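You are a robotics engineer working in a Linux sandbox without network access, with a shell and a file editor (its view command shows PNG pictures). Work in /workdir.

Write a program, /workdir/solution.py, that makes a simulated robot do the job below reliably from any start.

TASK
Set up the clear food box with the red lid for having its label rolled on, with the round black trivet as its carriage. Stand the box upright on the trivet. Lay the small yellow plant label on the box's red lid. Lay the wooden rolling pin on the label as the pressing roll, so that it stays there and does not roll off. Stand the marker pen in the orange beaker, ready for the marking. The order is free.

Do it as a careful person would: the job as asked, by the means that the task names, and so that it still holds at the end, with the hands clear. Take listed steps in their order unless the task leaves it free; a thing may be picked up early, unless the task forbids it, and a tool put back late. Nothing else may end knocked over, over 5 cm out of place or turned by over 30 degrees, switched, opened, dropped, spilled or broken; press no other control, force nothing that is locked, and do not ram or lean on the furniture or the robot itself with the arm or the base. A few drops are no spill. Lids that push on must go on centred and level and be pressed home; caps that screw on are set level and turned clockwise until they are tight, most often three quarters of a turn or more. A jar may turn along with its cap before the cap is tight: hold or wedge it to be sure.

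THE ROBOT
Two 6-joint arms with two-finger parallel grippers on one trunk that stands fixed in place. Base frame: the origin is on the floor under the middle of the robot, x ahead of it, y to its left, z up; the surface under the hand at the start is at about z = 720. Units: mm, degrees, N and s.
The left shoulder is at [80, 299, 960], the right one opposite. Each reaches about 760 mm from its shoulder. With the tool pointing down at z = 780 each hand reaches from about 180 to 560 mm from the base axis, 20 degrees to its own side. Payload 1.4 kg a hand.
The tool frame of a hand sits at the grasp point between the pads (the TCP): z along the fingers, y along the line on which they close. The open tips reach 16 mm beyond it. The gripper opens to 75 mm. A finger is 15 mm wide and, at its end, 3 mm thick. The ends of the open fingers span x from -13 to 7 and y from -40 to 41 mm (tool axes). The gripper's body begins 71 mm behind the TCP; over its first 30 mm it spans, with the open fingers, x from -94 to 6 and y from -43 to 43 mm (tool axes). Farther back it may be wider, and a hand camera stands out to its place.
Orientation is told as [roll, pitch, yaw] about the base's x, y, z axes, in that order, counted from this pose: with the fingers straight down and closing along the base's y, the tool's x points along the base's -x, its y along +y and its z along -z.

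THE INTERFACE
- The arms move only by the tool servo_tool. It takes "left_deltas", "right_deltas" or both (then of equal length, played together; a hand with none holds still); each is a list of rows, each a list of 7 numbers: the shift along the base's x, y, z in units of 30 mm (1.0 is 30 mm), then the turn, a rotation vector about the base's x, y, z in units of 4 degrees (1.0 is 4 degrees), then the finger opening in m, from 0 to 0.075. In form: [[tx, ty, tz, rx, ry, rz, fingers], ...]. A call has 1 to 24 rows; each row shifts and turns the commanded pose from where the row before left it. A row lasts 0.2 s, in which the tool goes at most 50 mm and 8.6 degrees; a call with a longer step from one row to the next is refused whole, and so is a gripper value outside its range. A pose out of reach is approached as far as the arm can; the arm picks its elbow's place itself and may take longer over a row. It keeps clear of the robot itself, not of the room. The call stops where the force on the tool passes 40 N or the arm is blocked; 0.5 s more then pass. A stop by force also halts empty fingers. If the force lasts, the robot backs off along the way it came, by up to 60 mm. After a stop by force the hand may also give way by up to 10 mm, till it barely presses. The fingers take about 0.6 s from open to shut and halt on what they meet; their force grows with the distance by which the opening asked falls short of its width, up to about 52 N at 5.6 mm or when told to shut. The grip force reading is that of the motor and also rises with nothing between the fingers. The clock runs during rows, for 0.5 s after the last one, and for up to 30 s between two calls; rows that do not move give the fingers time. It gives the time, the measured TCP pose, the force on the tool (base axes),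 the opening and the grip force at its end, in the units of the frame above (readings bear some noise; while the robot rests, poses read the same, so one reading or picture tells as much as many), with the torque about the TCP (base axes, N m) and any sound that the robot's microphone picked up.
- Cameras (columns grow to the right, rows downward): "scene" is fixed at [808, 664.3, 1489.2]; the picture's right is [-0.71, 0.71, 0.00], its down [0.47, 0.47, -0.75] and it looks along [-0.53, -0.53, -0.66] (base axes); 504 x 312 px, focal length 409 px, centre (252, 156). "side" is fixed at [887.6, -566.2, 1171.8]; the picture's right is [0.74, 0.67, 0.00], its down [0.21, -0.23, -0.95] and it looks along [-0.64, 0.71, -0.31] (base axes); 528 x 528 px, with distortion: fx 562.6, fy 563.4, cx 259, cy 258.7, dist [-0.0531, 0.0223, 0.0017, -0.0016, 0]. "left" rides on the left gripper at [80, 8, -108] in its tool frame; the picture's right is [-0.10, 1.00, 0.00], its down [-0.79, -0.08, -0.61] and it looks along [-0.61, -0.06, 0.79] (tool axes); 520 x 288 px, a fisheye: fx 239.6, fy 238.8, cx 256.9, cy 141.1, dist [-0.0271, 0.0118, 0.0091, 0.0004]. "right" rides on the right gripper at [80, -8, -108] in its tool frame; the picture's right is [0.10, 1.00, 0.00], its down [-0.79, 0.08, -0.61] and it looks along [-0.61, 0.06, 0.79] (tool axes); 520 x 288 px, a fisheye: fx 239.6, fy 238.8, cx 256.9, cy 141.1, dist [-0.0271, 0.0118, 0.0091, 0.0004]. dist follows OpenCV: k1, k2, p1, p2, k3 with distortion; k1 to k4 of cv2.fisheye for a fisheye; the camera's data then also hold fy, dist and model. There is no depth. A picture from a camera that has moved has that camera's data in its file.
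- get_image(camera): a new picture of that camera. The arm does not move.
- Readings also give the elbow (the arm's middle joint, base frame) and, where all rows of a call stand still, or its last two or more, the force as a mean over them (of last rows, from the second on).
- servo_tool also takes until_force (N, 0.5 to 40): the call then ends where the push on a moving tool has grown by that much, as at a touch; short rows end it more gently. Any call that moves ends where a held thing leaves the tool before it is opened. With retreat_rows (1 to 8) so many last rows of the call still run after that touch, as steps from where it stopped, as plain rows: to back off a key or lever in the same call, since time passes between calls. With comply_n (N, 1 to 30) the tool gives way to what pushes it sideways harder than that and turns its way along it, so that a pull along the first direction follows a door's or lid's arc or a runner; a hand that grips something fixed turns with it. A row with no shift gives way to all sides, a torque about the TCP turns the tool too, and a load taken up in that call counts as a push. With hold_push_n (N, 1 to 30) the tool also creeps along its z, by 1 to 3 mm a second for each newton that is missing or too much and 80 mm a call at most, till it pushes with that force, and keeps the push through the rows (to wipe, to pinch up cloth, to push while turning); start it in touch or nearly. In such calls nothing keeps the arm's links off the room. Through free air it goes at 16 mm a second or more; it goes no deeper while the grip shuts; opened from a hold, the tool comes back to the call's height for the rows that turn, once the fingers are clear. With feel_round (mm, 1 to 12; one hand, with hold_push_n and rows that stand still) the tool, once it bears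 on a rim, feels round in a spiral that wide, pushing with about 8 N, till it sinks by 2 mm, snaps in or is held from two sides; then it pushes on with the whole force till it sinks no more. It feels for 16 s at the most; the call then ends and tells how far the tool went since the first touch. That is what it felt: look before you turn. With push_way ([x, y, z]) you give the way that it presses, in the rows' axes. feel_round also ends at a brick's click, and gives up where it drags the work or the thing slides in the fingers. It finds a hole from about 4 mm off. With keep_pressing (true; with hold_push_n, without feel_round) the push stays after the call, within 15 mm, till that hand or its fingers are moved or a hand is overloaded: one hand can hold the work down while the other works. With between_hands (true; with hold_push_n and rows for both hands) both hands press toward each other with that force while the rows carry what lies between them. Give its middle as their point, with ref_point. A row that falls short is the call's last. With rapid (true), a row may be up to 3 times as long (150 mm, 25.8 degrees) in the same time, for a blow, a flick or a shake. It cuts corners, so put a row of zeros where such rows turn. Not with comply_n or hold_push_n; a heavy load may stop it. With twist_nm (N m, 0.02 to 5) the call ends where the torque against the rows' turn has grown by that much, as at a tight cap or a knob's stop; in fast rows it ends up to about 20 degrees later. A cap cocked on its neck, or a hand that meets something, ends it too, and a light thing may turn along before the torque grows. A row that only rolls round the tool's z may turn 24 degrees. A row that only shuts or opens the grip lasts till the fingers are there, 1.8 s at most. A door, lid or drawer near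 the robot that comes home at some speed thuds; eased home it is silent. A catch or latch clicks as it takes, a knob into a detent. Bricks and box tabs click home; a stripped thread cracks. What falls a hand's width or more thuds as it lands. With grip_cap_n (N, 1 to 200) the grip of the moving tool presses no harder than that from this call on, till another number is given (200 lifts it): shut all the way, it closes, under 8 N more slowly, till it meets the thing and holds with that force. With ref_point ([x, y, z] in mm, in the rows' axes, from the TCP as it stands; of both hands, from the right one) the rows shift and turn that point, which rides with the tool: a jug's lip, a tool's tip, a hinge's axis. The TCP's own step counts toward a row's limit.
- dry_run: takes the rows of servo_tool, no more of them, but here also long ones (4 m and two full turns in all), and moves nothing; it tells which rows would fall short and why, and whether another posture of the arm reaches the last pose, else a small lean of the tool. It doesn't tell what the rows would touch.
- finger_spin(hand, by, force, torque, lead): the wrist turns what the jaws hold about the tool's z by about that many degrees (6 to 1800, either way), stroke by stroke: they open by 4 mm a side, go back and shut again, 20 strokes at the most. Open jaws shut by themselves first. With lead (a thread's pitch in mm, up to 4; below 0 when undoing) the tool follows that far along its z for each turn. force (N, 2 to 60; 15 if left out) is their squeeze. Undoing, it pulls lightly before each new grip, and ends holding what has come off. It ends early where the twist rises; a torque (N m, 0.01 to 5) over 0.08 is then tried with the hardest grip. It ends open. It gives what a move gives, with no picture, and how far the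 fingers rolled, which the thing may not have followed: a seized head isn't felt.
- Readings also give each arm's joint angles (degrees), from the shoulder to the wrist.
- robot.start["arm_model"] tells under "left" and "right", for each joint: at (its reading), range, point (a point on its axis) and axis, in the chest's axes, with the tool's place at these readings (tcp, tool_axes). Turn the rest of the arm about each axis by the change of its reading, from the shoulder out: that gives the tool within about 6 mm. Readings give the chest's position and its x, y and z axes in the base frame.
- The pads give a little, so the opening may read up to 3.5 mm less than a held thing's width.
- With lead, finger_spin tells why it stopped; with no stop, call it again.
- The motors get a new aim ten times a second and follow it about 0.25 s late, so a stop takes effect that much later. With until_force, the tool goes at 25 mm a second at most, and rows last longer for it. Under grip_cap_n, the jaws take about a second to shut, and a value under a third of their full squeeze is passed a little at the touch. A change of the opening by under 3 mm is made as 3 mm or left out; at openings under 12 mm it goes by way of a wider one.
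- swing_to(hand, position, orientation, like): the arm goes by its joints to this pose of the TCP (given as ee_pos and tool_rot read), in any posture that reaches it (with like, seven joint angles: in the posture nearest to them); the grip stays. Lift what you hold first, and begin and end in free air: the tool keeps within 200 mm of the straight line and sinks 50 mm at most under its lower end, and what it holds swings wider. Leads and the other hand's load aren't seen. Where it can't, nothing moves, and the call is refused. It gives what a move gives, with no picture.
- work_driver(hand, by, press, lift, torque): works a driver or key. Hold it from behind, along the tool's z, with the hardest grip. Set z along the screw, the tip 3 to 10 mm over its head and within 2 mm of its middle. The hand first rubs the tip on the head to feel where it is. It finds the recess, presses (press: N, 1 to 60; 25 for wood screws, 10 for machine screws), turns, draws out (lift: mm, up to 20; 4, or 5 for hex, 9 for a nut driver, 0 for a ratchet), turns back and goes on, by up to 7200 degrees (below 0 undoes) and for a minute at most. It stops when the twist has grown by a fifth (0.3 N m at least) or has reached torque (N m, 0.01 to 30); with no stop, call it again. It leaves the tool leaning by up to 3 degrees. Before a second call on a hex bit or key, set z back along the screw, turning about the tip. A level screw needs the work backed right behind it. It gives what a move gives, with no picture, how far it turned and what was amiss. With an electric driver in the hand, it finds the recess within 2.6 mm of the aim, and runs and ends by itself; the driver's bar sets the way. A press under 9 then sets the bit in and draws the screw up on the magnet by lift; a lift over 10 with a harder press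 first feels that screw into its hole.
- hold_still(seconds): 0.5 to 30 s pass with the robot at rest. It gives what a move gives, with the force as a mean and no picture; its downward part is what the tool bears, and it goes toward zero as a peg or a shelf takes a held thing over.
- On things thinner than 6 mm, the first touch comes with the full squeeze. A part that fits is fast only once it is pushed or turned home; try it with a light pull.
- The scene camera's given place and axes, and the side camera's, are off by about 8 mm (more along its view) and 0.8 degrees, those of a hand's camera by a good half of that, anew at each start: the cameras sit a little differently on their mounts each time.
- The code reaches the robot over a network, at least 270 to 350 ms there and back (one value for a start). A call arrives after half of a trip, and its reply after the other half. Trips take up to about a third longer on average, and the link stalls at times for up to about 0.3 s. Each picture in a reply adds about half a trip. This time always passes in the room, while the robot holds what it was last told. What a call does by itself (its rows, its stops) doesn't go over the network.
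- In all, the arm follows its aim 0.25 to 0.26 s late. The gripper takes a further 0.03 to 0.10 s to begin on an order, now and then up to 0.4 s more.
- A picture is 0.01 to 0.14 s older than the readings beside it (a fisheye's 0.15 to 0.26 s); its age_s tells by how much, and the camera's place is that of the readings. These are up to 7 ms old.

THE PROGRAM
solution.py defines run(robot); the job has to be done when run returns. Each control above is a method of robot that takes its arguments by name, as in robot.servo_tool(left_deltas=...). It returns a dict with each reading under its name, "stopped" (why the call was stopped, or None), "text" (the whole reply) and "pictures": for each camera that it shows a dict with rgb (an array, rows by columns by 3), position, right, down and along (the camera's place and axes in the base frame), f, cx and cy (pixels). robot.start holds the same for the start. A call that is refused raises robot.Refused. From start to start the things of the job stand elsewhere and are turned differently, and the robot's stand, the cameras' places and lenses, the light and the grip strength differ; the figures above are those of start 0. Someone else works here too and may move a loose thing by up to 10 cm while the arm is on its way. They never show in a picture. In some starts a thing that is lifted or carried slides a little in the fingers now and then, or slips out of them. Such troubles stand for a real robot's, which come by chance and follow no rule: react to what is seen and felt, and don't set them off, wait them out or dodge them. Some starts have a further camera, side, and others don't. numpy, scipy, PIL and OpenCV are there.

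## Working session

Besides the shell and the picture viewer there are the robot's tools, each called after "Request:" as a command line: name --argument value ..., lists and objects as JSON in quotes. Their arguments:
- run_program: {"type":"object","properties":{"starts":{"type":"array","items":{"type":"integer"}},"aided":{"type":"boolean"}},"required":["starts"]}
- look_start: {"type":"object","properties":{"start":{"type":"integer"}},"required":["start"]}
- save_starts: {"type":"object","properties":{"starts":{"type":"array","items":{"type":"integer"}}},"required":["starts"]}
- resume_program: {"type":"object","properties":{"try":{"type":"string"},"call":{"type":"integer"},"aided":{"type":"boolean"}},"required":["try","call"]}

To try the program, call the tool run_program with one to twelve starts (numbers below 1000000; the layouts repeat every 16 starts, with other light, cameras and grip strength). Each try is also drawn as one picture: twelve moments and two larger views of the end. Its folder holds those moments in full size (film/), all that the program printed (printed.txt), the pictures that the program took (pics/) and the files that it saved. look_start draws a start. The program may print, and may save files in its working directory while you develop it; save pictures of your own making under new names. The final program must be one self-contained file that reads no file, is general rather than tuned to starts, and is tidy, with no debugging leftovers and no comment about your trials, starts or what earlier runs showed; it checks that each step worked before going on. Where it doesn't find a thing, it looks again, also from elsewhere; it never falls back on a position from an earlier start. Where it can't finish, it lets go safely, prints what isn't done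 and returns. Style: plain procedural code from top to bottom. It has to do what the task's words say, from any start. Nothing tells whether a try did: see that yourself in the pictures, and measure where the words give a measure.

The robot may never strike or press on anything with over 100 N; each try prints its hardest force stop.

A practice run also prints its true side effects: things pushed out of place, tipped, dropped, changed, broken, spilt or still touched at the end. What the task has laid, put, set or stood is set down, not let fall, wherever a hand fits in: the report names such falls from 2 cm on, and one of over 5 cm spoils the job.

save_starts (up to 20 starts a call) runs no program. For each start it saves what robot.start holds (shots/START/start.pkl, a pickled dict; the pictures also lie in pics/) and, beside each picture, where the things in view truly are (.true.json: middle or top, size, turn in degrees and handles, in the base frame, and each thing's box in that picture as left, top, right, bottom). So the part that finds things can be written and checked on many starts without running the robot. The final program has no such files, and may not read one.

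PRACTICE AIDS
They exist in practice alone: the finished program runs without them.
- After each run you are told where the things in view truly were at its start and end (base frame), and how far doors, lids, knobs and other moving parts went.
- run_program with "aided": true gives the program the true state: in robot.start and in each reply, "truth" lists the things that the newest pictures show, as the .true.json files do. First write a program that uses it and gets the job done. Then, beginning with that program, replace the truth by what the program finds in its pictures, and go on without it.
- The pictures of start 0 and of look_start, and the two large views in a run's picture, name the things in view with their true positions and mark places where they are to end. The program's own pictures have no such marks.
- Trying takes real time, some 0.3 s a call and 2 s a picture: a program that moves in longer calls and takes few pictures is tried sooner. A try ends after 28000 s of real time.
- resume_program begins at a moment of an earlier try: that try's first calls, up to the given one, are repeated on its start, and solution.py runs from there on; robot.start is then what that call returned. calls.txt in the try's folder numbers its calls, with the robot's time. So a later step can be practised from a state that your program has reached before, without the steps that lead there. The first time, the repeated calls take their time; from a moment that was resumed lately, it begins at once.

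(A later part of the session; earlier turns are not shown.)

```bash
cd /workdir && ls && wc -l src/*.py && cat build.py ed.py && cat src/a_head.py src/b_arm.py
```

```text
__pycache__
an1.py
an2.py
build.py
collect.py
core.py
dev.py
ed.py
fing.npy
fing.py
kin.py
learn.py
lib.py
models.py
mont.py
perview.pkl
perview.py
pics
plotc.py
prof.pkl
reach.py
replay3.py
runs
shape.py
shots
show.py
solution.py
src
src_old
start0
stiff.py
summ.py
t_plan.py
t_plan2.py
t_scene.py
v
vib.py
vis.py
x_box.py
x_fric.py
x_vib.py
  195 src/a_head.py
   71 src/b_arm.py
   84 src/c_filter.py
  286 src/d_vision.py
   86 src/e_look.py
  167 src/f_move.py
  216 src/g_steps.py
 1105 total
import glob,sys
core=''.join(open(f).read() for f in sorted(glob.glob('/workdir/src/*.py'))).rstrip()+'\n'
open('/workdir/core.py','w').write(core)
mode=sys.argv[1] if len(sys.argv)>1 else 'dev'
if mode=='final': text=core
else: text=core+'\n\n'+(open(mode).read() if mode!='dev' else '')+open('/workdir/dev.py').read()
open('/workdir/solution.py','w').write(text)
def edit(path,*pairs):
    path='/workdir/'+path;a=open(path).read()
    for x,y in pairs:
        assert a.count(x)==1,(a.count(x),x)
        a=a.replace(x,y)
    open(path,'w').write(a)
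"""Stack box, label and rolling pin on the trivet, and stand the marker pen in the beaker.

Things are found by matching their outlines in the pictures.  One Kalman filter holds
their poses together with the errors of the cameras and of the arms' joint readings,
so every look also tells where the fingers truly are.  Units: mm, degrees, N.
"""
import copy
import functools
import itertools

import cv2
import numpy as np
from numpy.lib.stride_tricks import sliding_window_view
from scipy.spatial import ConvexHull
from scipy.spatial.transform import Rotation

HANDS = ("left", "right")
JOINTS = [0, 1, 3, 4, 5, 6]
TABLE = 720.0
OPEN = 75.0
UP = np.array([0.0, 0.0, 1.0])
BASE = (np.zeros(3), np.eye(3))
FINGERS_DOWN = np.diag([-1.0, 1.0, -1.0])

# Everything that is learnt while the job runs.
world = {}


# ---------------------------------------------------------------- geometry

def unit(v):
    return v / (np.linalg.norm(v, axis=-1, keepdims=True) + 1e-9)


def turn(vector):
    return cv2.Rodrigues(np.radians(np.asarray(vector, float)))[0]


def turn_vector(axes):
    return Rotation.from_matrix(axes).as_rotvec(degrees=True)


def from_angles(roll, pitch, yaw):
    return turn([0, 0, yaw]) @ turn([0, pitch, 0]) @ turn([roll, 0, 0])


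def to_angles(axes):
    return Rotation.from_matrix(axes).as_euler("xyz", degrees=True)


def squared(axes):
    left, _, right = np.linalg.svd(axes)
    return left @ right


def heading(v):
    return np.degrees(np.arctan2(v[1], v[0]))


def level(angle):
    return turn([0, 0, angle])[:, 0]


def combine(outer, inner):
    """A pose is (position, axes); this gives the pose of `inner`, told within `outer`."""
    return outer[0] + outer[1] @ inner[0], outer[1] @ inner[1]


def invert(pose):
    return -pose[1].T @ pose[0], pose[1].T


def carried(pose, points):
    return points @ pose[1].T + pose[0]


def shifted(pose, shift):
    return pose[0] + shift, pose[1]


def backed(pose, distance):
    return shifted(pose, -distance * pose[1][:, 2])


def difference(start, end):
    return np.r_[end[0] - start[0], turn_vector(end[1] @ start[1].T)]


def distance(start, end):
    return np.linalg.norm(end[0] - start[0])


# ---------------------------------------------------------------- shapes of the things

def rounded(length, width, radius, z, x=0.0, steps=7):
    corners = []
    for k, (sx, sy) in enumerate(((1, 1), (-1, 1), (-1, -1), (1, -1))):
        a = (k + np.linspace(0, 1, steps)) * np.pi / 2
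        corners.append(np.c_[x + sx * (length / 2 - radius) + radius * np.cos(a),
                             sy * (width / 2 - radius) + radius * np.sin(a), np.full(steps, z)])
    return np.vstack(corners)


def upright(*rings):
    return np.vstack([rounded(2 * r, 2 * r, r, z, steps=13) for z, r in rings])


def lying(*rings):
    return upright(*rings)[::2, [2, 0, 1]]


def block(xs, ys, zs):
    return np.array(list(itertools.product(xs, ys, zs)), float)


# Colours are told as (log brightness, greenness, warmth).  For each material: how it stands out
# at its edge in these and in glare, the shades it takes from shadow to full light, and their leeway.
MATERIALS = {
    "red": ((0.3, -8, 0, 0), [(4.4, -0.3, 0.38), (5.3, -0.4, 0.48), (6.1, -0.29, 0.34), (6.5, -0.1, 0.12)],
            (0.13, 0.16)),
    "orange": ((0.5, -7, 4, 0), [(4.5, -0.24, 0.42), (5.3, -0.28, 0.55), (5.8, -0.17, 0.5), (6.15, -0.07, 0.38)],
               (0.17, 0.14)),
    "iron": ((-1, -3, -8, 0), [(4.2, -0.02, 0.13), (5.3, -0.02, 0.08), (6.1, -0.01, 0.06)], (0.07, 0.11)),
    "yellow": ((0.3, 10, 0.5, 3.5), [(5.1, 0.13, 0.38), (6.1, 0.13, 0.28), (6.5, 0.11, 0.16), (6.7, 0.04, 0.04)],
               (0.07, 0.11)),
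    "wood": ((1.8, 4, 0.5, 1.5), [(4.8, -0.06, 0.36), (5.3, -0.05, 0.36), (6.4, 0.04, 0.17), (6.7, 0.02, 0.04)],
             (0.05, 0.1)),
    "white": ((0.4, -5, -8, 1), [(5.2, 0, 0.13), (6.1, 0.01, 0.08), (6.7, 0, 0.02)], (0.035, 0.09)),
    "black": ((-1.5, -3, -7, 0), [(4.0, -0.02, 0.14), (5.3, -0.01, 0.11), (6.1, 0, 0.05)], (0.07, 0.13)),
    "finger": ((-1.2, 0, -1, 0), [(3.8, 0, 0.1), (5.8, 0, 0.1)], (0.3, 0.4)),
}

# Convex parts (material, corners, number of edge samples) about the thing's middle, x along it.
# The box is known by its lid.
PARTS = {
    "box": [("red", np.vstack([rounded(168, 97, 25, -7), rounded(168, 97, 25, 5),
                               rounded(160, 90, 21, 9)]), 64),
            ("red", block((83, 85), (-24, 24), (-17, 4)), 16),
            ("red", block((-85, -83), (-24, 24), (-17, 4)), 16)],
    "trivet": [("iron", upright((2, 90), (7, 90), (9, 87)), 64)],
    "beaker": [("orange", upright((-57, 34), (56, 43)), 56)],
    "label": [("yellow", np.vstack([rounded(37, 62, 5, z, 34) for z in (-0.5, 0.5)]), 32),
              ("yellow", np.vstack([rounded(80, 11, 3, z, -12.5) for z in (-0.5, 0.5)]), 32)],
    "pen": [("black", lying((19.5, 9), (64, 9), (66.5, 7)), 20), ("white", lying((-61, 8.5), (19.5, 8.5)), 24),
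            ("black", lying((-67.5, 6), (-61, 6)), 5)],
    "pin": [("wood", lying((-130, 25), (-127, 27.5), (127, 27.5), (130, 25)), 48),
            ("wood", lying((130, 9), (175, 13), (203, 11), (210, 7)), 20),
            ("wood", lying((-130, 9), (-175, 13), (-203, 11), (-210, 7)), 20)],
}
HEIGHT = {"box": 59.5, "trivet": 9, "beaker": 57.5, "label": 1, "pen": 9, "pin": 27.5}
HEADINGS = {"box": range(0, 180, 6), "trivet": [0], "beaker": [0], "label": range(0, 360, 8),
            "pen": range(0, 360, 6), "pin": range(0, 180, 2)}

# The outline of one finger as its camera sees it, in tool axes, y counted from its pad.
FINGER_EDGE = np.array([[-48, 2.5, -32], [-32, 1, -17], [-20, 0.4, -2], [-8, 0.4, 14], [4.7, 0.4, 16],
                        [4.7, 2.9, 16], [5, 4.7, 6], [5, 6.1, -4], [5, 10.2, -18], [5, 16.5, -32]])


def solid(corners):
    """A convex body as its corners and the planes of its faces."""
    hull = ConvexHull(corners)
    return corners[hull.vertices], np.unique(hull.equations.round(3), axis=0)


SOLIDS = {name: [solid(corners) for _, corners, _ in parts] for name, parts in PARTS.items()}
SOLIDS["box"].append(solid(np.vstack([rounded(160, 88, 21, -4), rounded(148, 76, 18, -59)])))
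LABEL_STAND = solid(upright((-93, 34), (-2, 40)))
ROBOT_STAND = solid(block((-100, 145), (-420, 420), (860, 925)))
TABLE_TOP = solid(block((200, 1200), (-1000, 1000), (TABLE - 40, TABLE)))


@functools.lru_cache(maxsize=None)
def hand_solids(gap):
    """The two fingers, their slides, the gripper's body, its camera and the wrist, in tool axes."""
    finger = np.vstack([block((-7, 5), (0, 3), (16,)), block((-22, 5), (0, 6), (-4,)),
                        block((-72, 5), (0, 30), (-54,))]) + [0, gap / 2, 0]
    return [solid(corners) for corners in (
        finger, finger * [1, -1, 1], block((-90, 5), (-gap / 2 - 33, gap / 2 + 33), (-70, -54)),
        block((-94, 6), (-43, 43), (-100, -70)), block((0, 98), (-22, 22), (-128, -92)),
        block((-120, -10), (-35, 35), (-275, -100)))]


def separation(relative, first, second):
    """At least how far apart two solids are, the first having this pose within the second's axes."""
    return max((carried(pose, one[0]) @ other[1][:, :3].T + other[1][:, 3]).min(0).max()
               for pose, one, other in ((relative, first, second), (invert(relative), second, first)))


def screened(points, eye, pose, planes):
    """Which points a solid hides from the eye."""
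    near, far = (carried(invert(pose), p) @ planes[:, :3].T + planes[:, 3] for p in (eye, points))
    crossing = near / (near - far + 1e-9)
    return np.where(far < near, crossing, 0).max(1) < np.minimum(np.where(far < near, 1, crossing).min(1), 1)


# ---------------------------------------------------------------- the arms' kinematics

def read_arm_model(start, hand):
    model, chest = start["arm_model"][hand], np.array(start["chest position"])
    return {"at": np.array(model["at"])[JOINTS], "range": np.array(model["range"])[JOINTS],
            "point": np.array(model["point"])[JOINTS] + chest,
            "axis": unit(np.array(model["axis"])[JOINTS]),
            "tool": (np.array(model["tcp"]) + chest, squared(np.array(model["tool_axes"]).T))}


def chain(hand, joints):
    """The tool's pose at these joint angles, and a point and the direction of each axis."""
    arm = world["arm"][hand]
    link, points, axes = BASE, [], []
    for point, axis, angle in zip(arm["point"], arm["axis"], joints - arm["at"]):
        points.append(link[0] + link[1] @ point)
        axes.append(link[1] @ axis)
        swing = turn(axis * angle)
        link = combine(link, (point - swing @ point, swing))
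    return combine(link, arm["tool"]), np.array(points), np.array(axes)


def forward(hand, joints):
    return chain(hand, joints)[0]


def bearing(hand, point):
    return heading(point - world["arm"][hand]["point"][0])


def inverse(hand, pose, joints=None):
    """Joint angles that put the tool at this pose, or None."""
    arm = world["arm"][hand]
    if joints is None:
        joints = np.array([arm["axis"][0][2] * bearing(hand, pose[0]), 45, 65, 55, 90, 0.0])
    for _ in range(20):
        here, points, directions = chain(hand, joints)
        miss = difference(here, pose) * [1, 1, 1, 3, 3, 3]
        if np.linalg.norm(miss) < 0.05:
            return joints
        slopes = np.c_[np.radians(np.cross(directions, here[0] - points)), 3 * directions]
        step = np.linalg.solve(slopes @ slopes.T + 0.02 * np.eye(6), slopes @ miss)
        joints = np.clip(joints + step * min(1, 25 / np.abs(step).max()), *arm["range"].T)
    return None


def comfort(hand, joints):
    """1 or more with a well bent elbow and no joint near its limit, below 0 at the end of the arm's reach."""
    low, high = world["arm"][hand]["range"].T
    return min((min(*(joints - low), *(high - joints)) - 3) / 15, (joints[2] - 18) / 42)


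def leaning(towards, lean, sideways=0.0):
    """Tool axes with the camera behind, the fingertips swung `lean` degrees `towards` a heading."""
    return turn([0, 0, towards]) @ turn([sideways, 0, 0]) @ turn([0, -lean, 0]) @ FINGERS_DOWN


def take_readings(reply):
    world["reply"] = reply
    world["read"] = {hand: (np.array(reply[hand + "_ee_pos"]),
                            from_angles(*reply[hand + "_tool_rot"]) @ FINGERS_DOWN) for hand in HANDS}


def read_joints(hand):
    return np.array(world["reply"][hand + "_joint angles"])[JOINTS]


def read_gap(hand):
    return world["reply"][hand + "_finger_gap"]
```

```bash
cd /workdir && cat src/c_filter.py src/f_move.py
```

```text
# ---------------------------------------------------------------- the filter

# Six numbers for each of these, with their spread before anything is seen.
SPREAD = {"scene": [7, 7, 7, 0.6, 0.6, 0.6], "side": [7, 7, 7, 0.6, 0.6, 0.6]}
for side in HANDS:
    SPREAD[side + " mount"] = [4.5, 4.5, 4.5, 0.3, 0.3, 0.3]
    SPREAD[side + " offset"] = [1.0, 2.0, 2.0, 2.0, 1.8, 2.5]
    SPREAD[side + " play"] = [0.3, 0.35, 0.35, 0.5, 0.4, 0.4]
SPREAD.update({name: [30, 30, 0.5, 0.2, 0.2, 20] for name in PARTS})
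# How a held thing may shift between the pads, in tool axes.
SLIDE = dict.fromkeys(PARTS, [4, 0.3, 3, 0.5, 4, 0.5]) | {"box": [2, 1, 2, 2, 2, 2]}
SLOT = {name: np.arange(6) + 6 * k for k, name in enumerate(SPREAD)}


def begin(robot):
    start = robot.start
    take_readings(start)
    world.update(robot=robot, axes={}, lost=set(PARTS), held={}, seen_at={}, sunk=set(),
                 fixtures=[("table", BASE, TABLE_TOP), ("robot", BASE, ROBOT_STAND)],
                 state=np.zeros(6 * len(SPREAD)),
                 cov=np.diag(np.concatenate(list(SPREAD.values())) ** 2),
                 arm={hand: read_arm_model(start, hand) for hand in HANDS},
                 gap=dict.fromkeys(HANDS, OPEN), lead=dict.fromkeys(HANDS, np.zeros(6)),
                 force=dict.fromkeys(HANDS, np.zeros(3)),
                 fixed=[name for name in ("scene", "side") if name in start["pictures"]],
                 mount={hand: combine(invert(world["read"][hand]), given_pose(start["pictures"][hand]))
                        for hand in HANDS})


def values(key, state=None):
    return (world["state"] if state is None else state)[SLOT[key]]


def joint_error(hand, state=None):
    return values(hand + " offset", state) + values(hand + " play", state)


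def tool_pose(hand, state=None):
    """Where the tool truly is."""
    pose, joints = world["read"][hand], read_joints(hand)
    read, true = forward(hand, joints), forward(hand, joints + joint_error(hand, state))
    return pose[0] + true[0] - read[0], true[1] @ read[1].T @ pose[1]


def true_joints(hand):
    joints = read_joints(hand) + joint_error(hand)
    finer = inverse(hand, tool_pose(hand), joints)
    return joints if finer is None else finer


def thing_pose(name, state=None):
    """Where a thing is.  The filter tells a held thing in the axes of the tool that holds it."""
    numbers, hand = values(name, state), world["held"].get(name)
    pose = numbers[:3], turn(numbers[3:]) @ world["axes"][name]
    return combine(tool_pose(hand, state), pose) if hand else pose


def set_thing(name, pose, spread=None, hand=None):
    """Forget what was known of a thing and start again from this pose."""
    world["held"].pop(name, None)
    if hand:
        world["held"][name], pose = hand, combine(invert(tool_pose(hand)), pose)
    slot, world["axes"][name] = SLOT[name], pose[1]
    world["state"][slot] = np.r_[pose[0], 0, 0, 0]
    world["cov"][slot, :] = world["cov"][:, slot] = 0
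    world["cov"][slot, slot] = np.square(SPREAD[name] if spread is None else spread)
    world["lost"].discard(name)


def loosen(name, spread):
    world["cov"][SLOT[name], SLOT[name]] += np.square(spread)


def fade_play(hand):
    """The play in the joints is known less well the farther they have turned since the last look."""
    joints, slot = read_joints(hand), SLOT[hand + " play"]
    keep = np.exp(-0.15 - np.linalg.norm(joints - world["seen_at"].get(hand, joints)) / 50)
    world["seen_at"][hand] = joints
    world["state"][slot] *= keep
    world["cov"][slot, :] *= keep
    world["cov"][:, slot] *= keep
    loosen(hand + " play", np.sqrt(1 - keep ** 2) * np.array(SPREAD[hand + " play"]))


# ---------------------------------------------------------------- moving

# For each joint: the torque (N mm) that bends it by a degree, and the degrees by which it trails its aim.
STIFFNESS = np.array([1400, 1400, 1400, 175, 175, 175])
FRICTION = np.array([0.19, 0.66, 0.52, 0.42, 0.35, 0.33])


def obstacles(skip=()):
    """Placed solids that a hand has to keep clear of."""
    things = [(name, thing_pose(name), body) for name in world["axes"] if name not in world["held"]
              for body in SOLIDS[name]]
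    return [(pose, body, carried(pose, body[0])) for name, pose, body in things + world["fixtures"]
            if name not in skip]


def clearance(pose, bodies, around):
    """The least room between some solids at this pose and the obstacles, up to 40 mm."""
    room = 40
    for body in bodies:
        corners = carried(pose, body[0])
        for other_pose, other, others in around:
            if max(*(corners.min(0) - others.max(0)), *(others.min(0) - corners.max(0))) < room:
                room = min(room, separation(combine(invert(other_pose), pose), body, other))
    return room


def grip_of(name):
    """The pose of a held thing in the tool's axes."""
    return combine(invert(tool_pose(world["held"][name])), thing_pose(name))


def ease(hand, poses, gap, touched):
    """How easily a hand takes all these poses: 1 with room to spare, below 0 not at all.

    Its fingers alone may meet the `touched` things.
    """
    worth, bodies, around, untouched = 1, hand_solids(gap), obstacles(), obstacles(touched)
    for pose in poses:
        joints = inverse(hand, pose)
        if joints is None:
            return -9
        room = min(clearance(pose, bodies[:2], untouched) + 5, clearance(pose, bodies[2:], around))
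        worth = min(worth, comfort(hand, joints), (room - 4) / 18)
    return worth


def aim(hand, joints, lead, force):
    """The pose to command so that the soft arm stands at these joints and exerts this force."""
    pose, points, axes = chain(hand, joints)
    bend = np.cross(axes, pose[0] - points) @ force / STIFFNESS
    return forward(hand, joints - joint_error(hand) + lead + bend)


def play(paths, forces=None, **options):
    """Move the hands through these lists of joint angles, while their forces change to the given ones.

    False where the robot stopped on the way.
    """
    rows = {}
    for hand, path in paths.items():
        old, aims = world["force"][hand], []
        world["force"][hand] = forces[hand] if forces else old
        for before, joints, force in zip(path[:1] + path, path + path[-1:],
                                         np.linspace(old, world["force"][hand], len(path) + 1)):
            world["lead"][hand] = np.clip(world["lead"][hand] + 6 * (joints - before), -FRICTION, FRICTION)
            aims.append(aim(hand, joints, world["lead"][hand], force))
        steps = [difference(a, b) / [30, 30, 30, 4, 4, 4] for a, b in zip(aims, aims[1:])]
        rows[hand + "_deltas"] = [[*map(float, step), world["gap"][hand] / 1000] for step in steps]
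    for first in range(0, len(steps), 24):
        chunk = {key: some[first:first + 24] for key, some in rows.items()}
        take_readings(world["robot"].servo_tool(**chunk, **options))
        if world["reply"]["stopped"]:
            for hand in paths:
                world["lead"][hand], world["force"][hand] = np.zeros(6), np.zeros(3)
            return False
    for hand, path in paths.items():
        world["lead"][hand] = np.clip(world["lead"][hand] + path[-1] - true_joints(hand), -FRICTION, FRICTION)
    return True


def shares_of(change, step):
    """Fractions of a way, rising smoothly to 1 with at most `step` mm or a fifth as many degrees a row."""
    rows = int(np.ceil(1.5 * max(np.linalg.norm(change[:3]), 5 * np.linalg.norm(change[3:]), 1) / step))
    time = np.linspace(0, 1, rows + 1)[1:]
    return time * time * (3 - 2 * time)


def glide(goals, step=10):
    """Move the hands in straight lines to these poses."""
    changes = {hand: difference(tool_pose(hand), goal) for hand, goal in goals.items()}
    shares = max((shares_of(change, step) for change in changes.values()), key=len)
    paths = {hand: [true_joints(hand)] for hand in goals}
    for (hand, change), share in itertools.product(changes.items(), shares):
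        place, axes = tool_pose(hand)
        joints = inverse(hand, (place + share * change[:3], turn(share * change[3:]) @ axes), paths[hand][-1])
        if joints is None:
            return False
        paths[hand].append(joints)
    return play(paths)


def settle(goals):
    """Take out what the soft joints left of a move."""
    for _ in range(3):
        if max(distance(tool_pose(hand), goal) for hand, goal in goals.items()) < 1.5 or not glide(goals, 4):
            break


def exert(forces):
    return play({hand: [true_joints(hand)] * 8 for hand in forces}, forces)


def grip(hand, gap, **options):
    world["gap"][hand] = gap
    return play({hand: [true_joints(hand)] * 6}, **options)


def joint_path(hand, stations, step):
    """Joint angles, row by row, through these stations."""
    path = [stations[0]]
    for a, b in zip(stations, stations[1:]):
        poses = [forward(hand, a + share * (b - a)) for share in np.linspace(0, 1, 9)]
        change = 8 * np.abs([difference(*pair) for pair in zip(poses, poses[1:])]).max(0)
        path += [a + share * (b - a) for share in shares_of(change, step) if np.abs(b - a).max() > 0.1]
    return path


def travel(hand, goal, step=32):
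    """Go to a pose by the joints, rising on the way as far as is needed to keep clear of things."""
    start, around = tool_pose(hand), obstacles()
    load = {name: grip_of(name) for name, holder in world["held"].items() if holder == hand}
    first, last = true_joints(hand), inverse(hand, goal)
    if last is None:
        return False

    def room(pose):
        return min([clearance(pose, hand_solids(round(max(read_gap(hand), world["gap"][hand]))), around)]
                   + [clearance(combine(pose, within), SOLIDS[name], around) for name, within in load.items()])

    def raised(pose, z):
        """Joints for a pose lifted to height z, or drawn in as well where the arm would not reach it."""
        inward = -level(bearing(hand, pose[0]))
        rise = max(z - pose[0][2], 0)
        tries = (inverse(hand, shifted(pose, rise * (UP + share * inward))) for share in (0, 0.5, 1))
        return next((joints for joints in tries if joints is not None), None)

    wanted, routes = min(28, room(start) - 2, room(goal) - 2), []
    for z in min(start[0][2], goal[0][2]) + np.array([0, 30, 60, 100, 150, 210]):
        stations = [joints for joints in (first, raised(start, z), raised(goal, z), last) if joints is not None]
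        path = joint_path(hand, stations, step)
        routes.append((min(room(forward(hand, joints)) for joints in path), path))
        if routes[-1][0] >= wanted:
            break
    least, path = max(routes, key=lambda route: route[0])
    if least < min(wanted, 8):
        return False
    return play({hand: path})


def park(hand):
    """Lift an empty hand out of the cameras' way, to where its own camera overlooks the table."""
    out = 1 if hand == "left" else -1
    goal = np.array([340.0, 340 * out, 990]), leaning(-35 * out, 25)
    world["gap"][hand] = OPEN
    return distance(tool_pose(hand), goal) < 30 or travel(hand, goal)
```

```bash
cd /workdir && cat src/g_steps.py dev.py t_plan.py t_plan2.py
```

```text
# ---------------------------------------------------------------- carrying with one hand

SUPPORT = {"pen": "beaker", "box": "trivet", "label": "box", "pin": "box"}
WIDTH = {"pen": 18, "label": 11, "pin": 55}
OPENING = {"pen": 40, "label": 32, "pin": 74}
SQUEEZE = {"pen": 30, "label": 8, "pin": 60}
WEIGHT = {"pen": 0, "label": 0, "pin": 4.3}
RISE = {"pen": 140, "label": 60, "pin": 60}


def confirm(name, cameras):
    """Look again.  True if the thing is seen, and about where it was thought to be."""
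    before = thing_pose(name)
    merits = [look(camera, [name])[name] for camera in cameras]
    return name not in world["lost"] and max(merits) > 0.45 and distance(before, thing_pose(name)) < 20


def pinch(name, along, axes, floor):
    """A grip at a point along a thing, as deep as may be with the open fingertips not below `floor`."""
    depth = -min((corners @ axes[2]).min() for corners, _ in hand_solids(OPENING[name])[:2])
    return backed((np.array([along, 0.0, 0.0]), axes), max(depth + floor, 0) / -axes[2, 2])


def grips(name):
    """Poses of the tool, in a thing's own axes, in which it may be taken."""
    if name == "pen":
        return [pinch(name, 49 * level(end)[0], leaning(end, lean, sideways), -9)
                for end, lean, sideways in itertools.product((0, 180), (-20, -10, 0, 15), (0, -8, 8))]
    if name == "label":
        return [pinch(name, 0, leaning(end, lean), -6) for lean in (30, 20, 40, 10, 0) for end in (0, 180)]
    return [pinch(name, 0, leaning(end, lean, sideways), -23)
            for sideways, lean, end in itertools.product((0, -10, 10, -20, 20), (15, 25, 0), (0, 180))]


def settings(name):
    """Poses, in the axes of its support, in which a thing may be let go."""
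    if name == "pen":
        slants = [(turn([0, 0, towards]) @ turn([0, end * (90 - tilt), 0]), towards)
                  for tilt, towards, end in itertools.product((10, 20), range(0, 360, 20), (1, -1))]
        return [(np.array([0, 0, 67.5 * abs(axes[2, 0]) - 45]) - 6 * level(towards), axes) for axes, towards in slants]
    if name == "label":
        return [(70 * level(end) - 34 * level(end + askew) + (10.5 + abs(roll) / 4) * UP, from_angles(roll, 0, end + askew))
                for roll, askew, end in itertools.product((0, -10, 10), (0, -10, 10, -20, 20), (0, 180))]
    label = combine(invert(thing_pose("box")), thing_pose("label"))[0]
    return [(label * [0.7, 0.7, 0] + 37 * UP, turn([0, 0, end]) @ turn([roll, 0, 0]))
            for roll, end in itertools.product((0, -10, 10, -20, 20), (0, 180))]


def best_setting(hand, name, within):
    """The easiest way to let go a thing that has this pose in the tool, and how easy it is."""
    rated = []
    for setting in settings(name):
        thing = combine(thing_pose(SUPPORT[name]), setting)
        tool = combine(thing, invert(within))
        worth = ease(hand, [tool, shifted(tool, RISE[name] * UP), backed(tool, 60)], OPENING[name],
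                     [name, SUPPORT[name], "label"])
        rated.append((worth - 0.1 * len(rated) / len(settings(name)), setting))
    return max(rated, key=lambda option: option[0])


def best_grip(name):
    """The hand and grip with which a thing is most easily both taken and put, and how easy that is."""
    rated = []
    for hand, hold in itertools.product(HANDS, grips(name)):
        tool = combine(thing_pose(name), hold)
        poses = [tool, backed(tool, 100), shifted(tool, 50 * UP)]
        rated.append((ease(hand, poses, OPENING[name], [name, "table"] + ["stand"] * (name == "label")), hand, hold))
    best = (0, None, None)
    for worth, hand, hold in sorted(rated, key=lambda option: -option[0]):
        if worth > best[0]:
            worth = min(worth, best_setting(hand, name, invert(hold))[0])
            best = max(best, (worth, hand, hold), key=lambda option: option[0])
    return best


def holds(hand, name):
    return abs(read_gap(hand) - WIDTH[name]) < 7


def take(name):
    """Pick a thing up.  Gives the hand that holds it, or None."""
    _, hand, hold = best_grip(name)
    if hand is None:
        return None

    def goal(back):
        return {hand: backed(combine(thing_pose(name), hold), back)}

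    world["gap"][hand] = OPENING[name]
    if not (travel(hand, goal(100)[hand]) and confirm(name, [hand, "scene"])
            and glide(goal(35)) and confirm(name, [hand]) and glide(goal(5), 7)):
        return None
    look(hand, [])
    glide(goal(0), 4)
    settle(goal(0))
    grip(hand, 0, grip_cap_n=SQUEEZE[name])
    if holds(hand, name):
        set_thing(name, thing_pose(name), [3, 3, 3, 4, 4, 4], hand)
        exert({hand: WEIGHT[name] * UP})
        glide({hand: shifted(tool_pose(hand), 50 * UP)})
        if holds(hand, name) and look(hand, [])[name] > 0.3:
            return hand
    return None


def let_go(hand, name):
    """Hand the weight over to the support, open gently and draw the fingers straight back."""
    exert({hand: np.zeros(3)})
    pose = thing_pose(name)
    grip(hand, WIDTH[name] + 4)
    grip(hand, OPENING[name])
    set_thing(name, pose, [4, 4, 1.5, 0.5, 2, 4])
    glide({hand: backed(tool_pose(hand), 60)}, 8)


def put(hand, name):
    """Set a held thing down on its support."""
    worth, setting = best_setting(hand, name, grip_of(name))

    def goal(rise):
        thing = shifted(combine(thing_pose(SUPPORT[name]), setting), rise * UP)
        return {hand: combine(thing, invert(grip_of(name)))}

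    if not (travel(hand, goal(RISE[name])[hand], 22) and confirm(SUPPORT[name], [hand, "scene"])):
        return False
    for rise in (RISE[name] / 2, 10):
        glide(goal(rise), 8)
        look(hand, [])
        look("scene", [])
    glide(goal(0), 4)
    settle(goal(0))
    let_go(hand, name)
    if name == "pen":
        world["lost"].add(name)
        world["sunk"].add(name)
    return True


# ---------------------------------------------------------------- carrying the box between both hands

def lid_grips(hand):
    """Poses, in the box's axes, in which shut fingers bear on this hand's end of the lid."""
    out = 1 if hand == "left" else -1
    end = 0 if out * thing_pose("box")[1][1, 0] > 0 else 180
    for towards, lean, sideways in ((90, 15, 24), (90, 30, 24), (30, 47, 0), (15, 47, 0)):
        axes = leaning(end + 180 + out * towards, lean, -out * sideways)
        yield 88.5 * level(end) - 7 * UP - axes @ [-9, 0, 10], axes


def carry_box():
    def target(rise):
        return thing_pose("trivet")[0] + (TOP["trivet"] + HEIGHT["box"] + rise) * UP, start[1]

    def outward(hand):
        return thing_pose("box")[1][:, 0] * np.sign(hold[hand][0][0])

    def beside(out, back):
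        return {hand: backed(shifted(combine(thing_pose("box"), hold[hand]), out * outward(hand)), back)
                for hand in HANDS}

    def rate(hand, hold):
        poses = [combine(box, hold) for box in (start, shifted(start, 35 * UP), target(20), target(0))]
        return ease(hand, poses + [backed(poses[0], 100), backed(poses[-1], 60)], 0, ["box"])

    def bring(box, step):
        ok = glide({hand: combine(box, hold[hand]) for hand in HANDS}, step)
        return ok and min(look(hand, [])["box"] for hand in ("right", "left")) > 0.4

    start = thing_pose("box")
    hold = {hand: max(lid_grips(hand), key=functools.partial(rate, hand)) for hand in HANDS}
    world["gap"] = dict.fromkeys(HANDS, 0)
    for hand in HANDS:
        if not (travel(hand, beside(10, 100)[hand]) and confirm("box", [hand])):
            return False
    if not (glide(beside(10, 35)) and confirm("box", HANDS) and glide(beside(6, 3), 7)
            and confirm("box", HANDS) and confirm("trivet", ["scene"])):
        return False
    glide(beside(3, 0), 4)
    settle(beside(3, 0))
    glide(beside(0, 0), 4)
    exert({hand: 0.4 * UP - 4 * outward(hand) for hand in HANDS})
    loosen("box", [3, 3, 0, 0, 0, 2])
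    confirm("box", HANDS)
    start = thing_pose("box")
    hold = {hand: combine(invert(start), tool_pose(hand)) for hand in HANDS}
    set_thing("box", start, SLIDE["box"], "right")
    if bring(shifted(start, 38 * UP), 8) and bring(target(22), 14):
        bring(target(-1), 4)
    exert(dict.fromkeys(HANDS, np.zeros(3)))
    set_thing("box", (np.r_[thing_pose("box")[0][:2], target(0)[0][2]], start[1]), [4, 4, 0.5, 0.2, 0.2, 4])
    glide({hand: shifted(tool_pose(hand), 12 * outward(hand)) for hand in HANDS}, 5)
    glide({hand: backed(tool_pose(hand), 60) for hand in HANDS})
    return True


# ---------------------------------------------------------------- the job

def survey():
    for hand in HANDS:
        park(hand)
    for camera in world["fixed"] + list(HANDS):
        look(camera, [name for name in PARTS if name not in world["sunk"]])


def run(robot):
    begin(robot)
    survey()
    world["fixtures"].append(("stand", thing_pose("label"), LABEL_STAND))
    for name in SUPPORT:
        if name == "box":
            carry_box()
        else:
            hand = take(name)
            if not (hand and put(hand, name)):
                return
        survey()
# ---- development hooks (appended to the program for practice runs only)
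import pickle, time as _time, traceback as _tb
np.set_printoptions(precision=1,suppress=True,linewidth=200)
_NAMES={'lid':'box','trivet':'trivet','orange beaker':'beaker','plant label':'label','marker pen':'pen','rolling pin':'pin'}
def truths(L): return {_NAMES[t['name']]:(np.array(t['centre']),turn([0,0,t['yaw']+(90 if t['name']=='plant label' else 0)]),t.get('tilt')) for t in L or [] if t['name'] in _NAMES and (t['name']!='lid' or abs(t['size'][0]-170)<3)}
_LOG=[];_AIM={};_MOV=[];_TXT=open('dev.txt','w');_T={}
def say(*a):
    print(*a,file=_TXT,flush=True)
def snapshot(): return copy.deepcopy({k:({a:b for a,b in v.items() if a not in('pictures','truth','arm_model')} if k=='reply' else v) for k,v in world.items() if k!='robot'})
class Spy:
    def __init__(s,r): s.r=r;s.start=r.start;s.Refused=r.Refused;s.n=0
    def get_image(s,**k):
        r=s.r.get_image(**k);s.n+=1;s.pic=r['pictures'][k['camera']];_T.update(truths(r.get('truth')));s.truth=truths(r.get('truth'));return r
    def __getattr__(s,name):
        def f(**k):
            r=getattr(s.r,name)(**k);s.n+=1
            for h in HANDS:
                a=_AIM.setdefault(h,(np.array(s.start[h+'_ee_pos']),from_angles(*s.start[h+'_tool_rot'])@FINGERS_DOWN))
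                for row in k.get(h+'_deltas',[]): a=(a[0]+30*np.array(row[:3]),turn(4*np.array(row[3:6]))@a[1])
                if r['stopped'] and h+'_deltas' in k: a=(np.array(r[h+'_ee_pos']),from_angles(*r[h+'_tool_rot'])@FINGERS_DOWN)
                _AIM[h]=a
            _MOV.append(dict(n=s.n,k=k,aim=dict(_AIM),r={a:b for a,b in r.items() if a not in('pictures','truth')}))
            hs=[h for h in HANDS if h+'_deltas' in k] or HANDS
            who='<'.join(x.name for x in _tb.extract_stack()[-2:-7:-1] if x.name not in('run','play','_run','<module>'))
            say(f"#{s.n} t={r['clock']:.0f} {who}",{a:b for a,b in k.items() if 'deltas' not in a} or '',len(k.get(hs[0]+'_deltas',[])),' | '.join(f"{h[0]} {np.array(r[h+'_ee_pos'])} F{np.array(r.get(h+'_mean force',r[h+'_ft_force']))} gap {r[h+'_finger_gap']} g{r[h+'_grip_force']:.0f}" for h in hs),'STOP '+r['stopped'] if r['stopped'] else '',[ (a,b) for a,b in r.items() if 'sound' in a or 'short' in a or 'note' in a] or '')
            extra=[l for l in r['text'].split('\n') if l.strip() and not l.startswith(('clock','left_','right_','chest','left joints allow','right joints allow','stopped'))]
            if extra: say('      text:',extra)
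            return r
        return f
_look=look
def look(camera,*a,**k):
    before=snapshot();t=_time.process_time();out=_look(camera,*a,**k);R=world['robot']
    _LOG.append(dict(n=R.n,cam=camera,pic=R.pic,before=before,after=snapshot(),truth=R.truth,out=out,args=(a,k)))
    s=''
    for n in PARTS:
        if n in world['lost']: s+=f' {n}:LOST'
        elif out.get(n,0)>0:
            s+=f' {n}:{out[n]:.2f}'
            if n in R.truth: s+=str(np.round(thing_pose(n)[0]-R.truth[n][0]).astype(int)).replace('  ',' ')
    say(f'#{R.n} look {camera} {_time.process_time()-t:.1f}s'+s)
    return out
_run=run
def run(robot):
    try: _run(Spy(robot))
    except Exception: say(_tb.format_exc());print(_tb.format_exc()[-600:])
    finally: pickle.dump(_MOV,open('mov.pkl','wb'));pickle.dump(_LOG,open('log.pkl','wb'));say('cpu',_time.process_time())
import pickle,sys,time,json,glob,numpy as np,itertools
import core as C
from core import *
np.set_printoptions(precision=1,suppress=True,linewidth=200)
NAMES={'lid':'box','trivet':'trivet','orange beaker':'beaker','plant label':'label','marker pen':'pen','rolling pin':'pin'}
class R: pass
def setup(s):
    r=R();r.start=pickle.load(open(f'shots/{s}/start.pkl','rb'));begin(r)
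    for f in glob.glob(f'shots/{s}/pics/*.true.json'):
        for t in json.load(open(f))['things']:
            if t['name'] in NAMES and (t['name']!='lid' or abs(t['size'][0]-170)<3):
                set_thing(NAMES[t['name']],(np.array(t['centre']),turn([0,0,t['yaw']+(90 if t['name']=='plant label' else 0)])))
    world['fixtures'].append(('stand',thing_pose('label'),LABEL_STAND))
if __name__=='__main__':
  for s in range(16):
    setup(s);box=thing_pose('box');goal=(thing_pose('trivet')[0]+68.5*UP,box[1]);around=obstacles(['box'])
    print(s,box[0],thing_pose('pen')[0],round(heading(thing_pose('pen')[1][:,0])),thing_pose('beaker')[0])
    for hand,out in (('left',1),('right',-1)):
        end=np.sign(box[1][1,0])*out;line=''
        for t,l,w in ((90,15,24),(90,30,24),(60,40,18),(45,45,10),(30,50,0),(45,55,0),(0,50,0)):
            axes=leaning((180 if end>0 else 0)+out*t,l,-out*w);h=(np.array([end*88.5,0,-7])-axes@[-9,0,10],axes)
            poses=[backed(combine(p,h),b) for p,b in ((box,0),(box,100),(shifted(box,40*UP),0),(shifted(goal,22*UP),0),(goal,0),(goal,70))]
            e=ease(hand,poses,0,around);q=inverse(hand,poses[2])
            line+=' %5.2f/%2.0f/%2.0f'%(e,q[2] if q is not None else 0,min(hand_room(p,0,around) for p in poses))
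        print('   ',hand[0],line)
from t_plan import *
def desc(A): 
    z=A[:,2];return 'tilt %2.0f->%4.0f cam %4.0f'%(np.degrees(np.arccos(-z[2])),heading(z),heading(A[:,0]))
for s in range(16):
    setup(s);line=f'{s:2d} '
    for name in ('pen','label','pin'):
        if name=='label': set_thing('box',(thing_pose('trivet')[0]+68.5*UP,thing_pose('box')[1]))
        t=time.time();w,h,hold=best_grip(name)
        if h is None: line+=f'| {name} NONE ';continue
        w2,st=best_setting(h,name,invert(hold));g=combine(thing_pose(SUPPORT[name]),st)
        line+=f'| {name} {h[0]} {w:.2f} {w2:.2f} {desc(combine(thing_pose(name),hold)[1])} / {desc(combine(g,hold)[1])} {time.time()-t:.0f}s '
        set_thing(name,g)
    print(line,flush=True)
```

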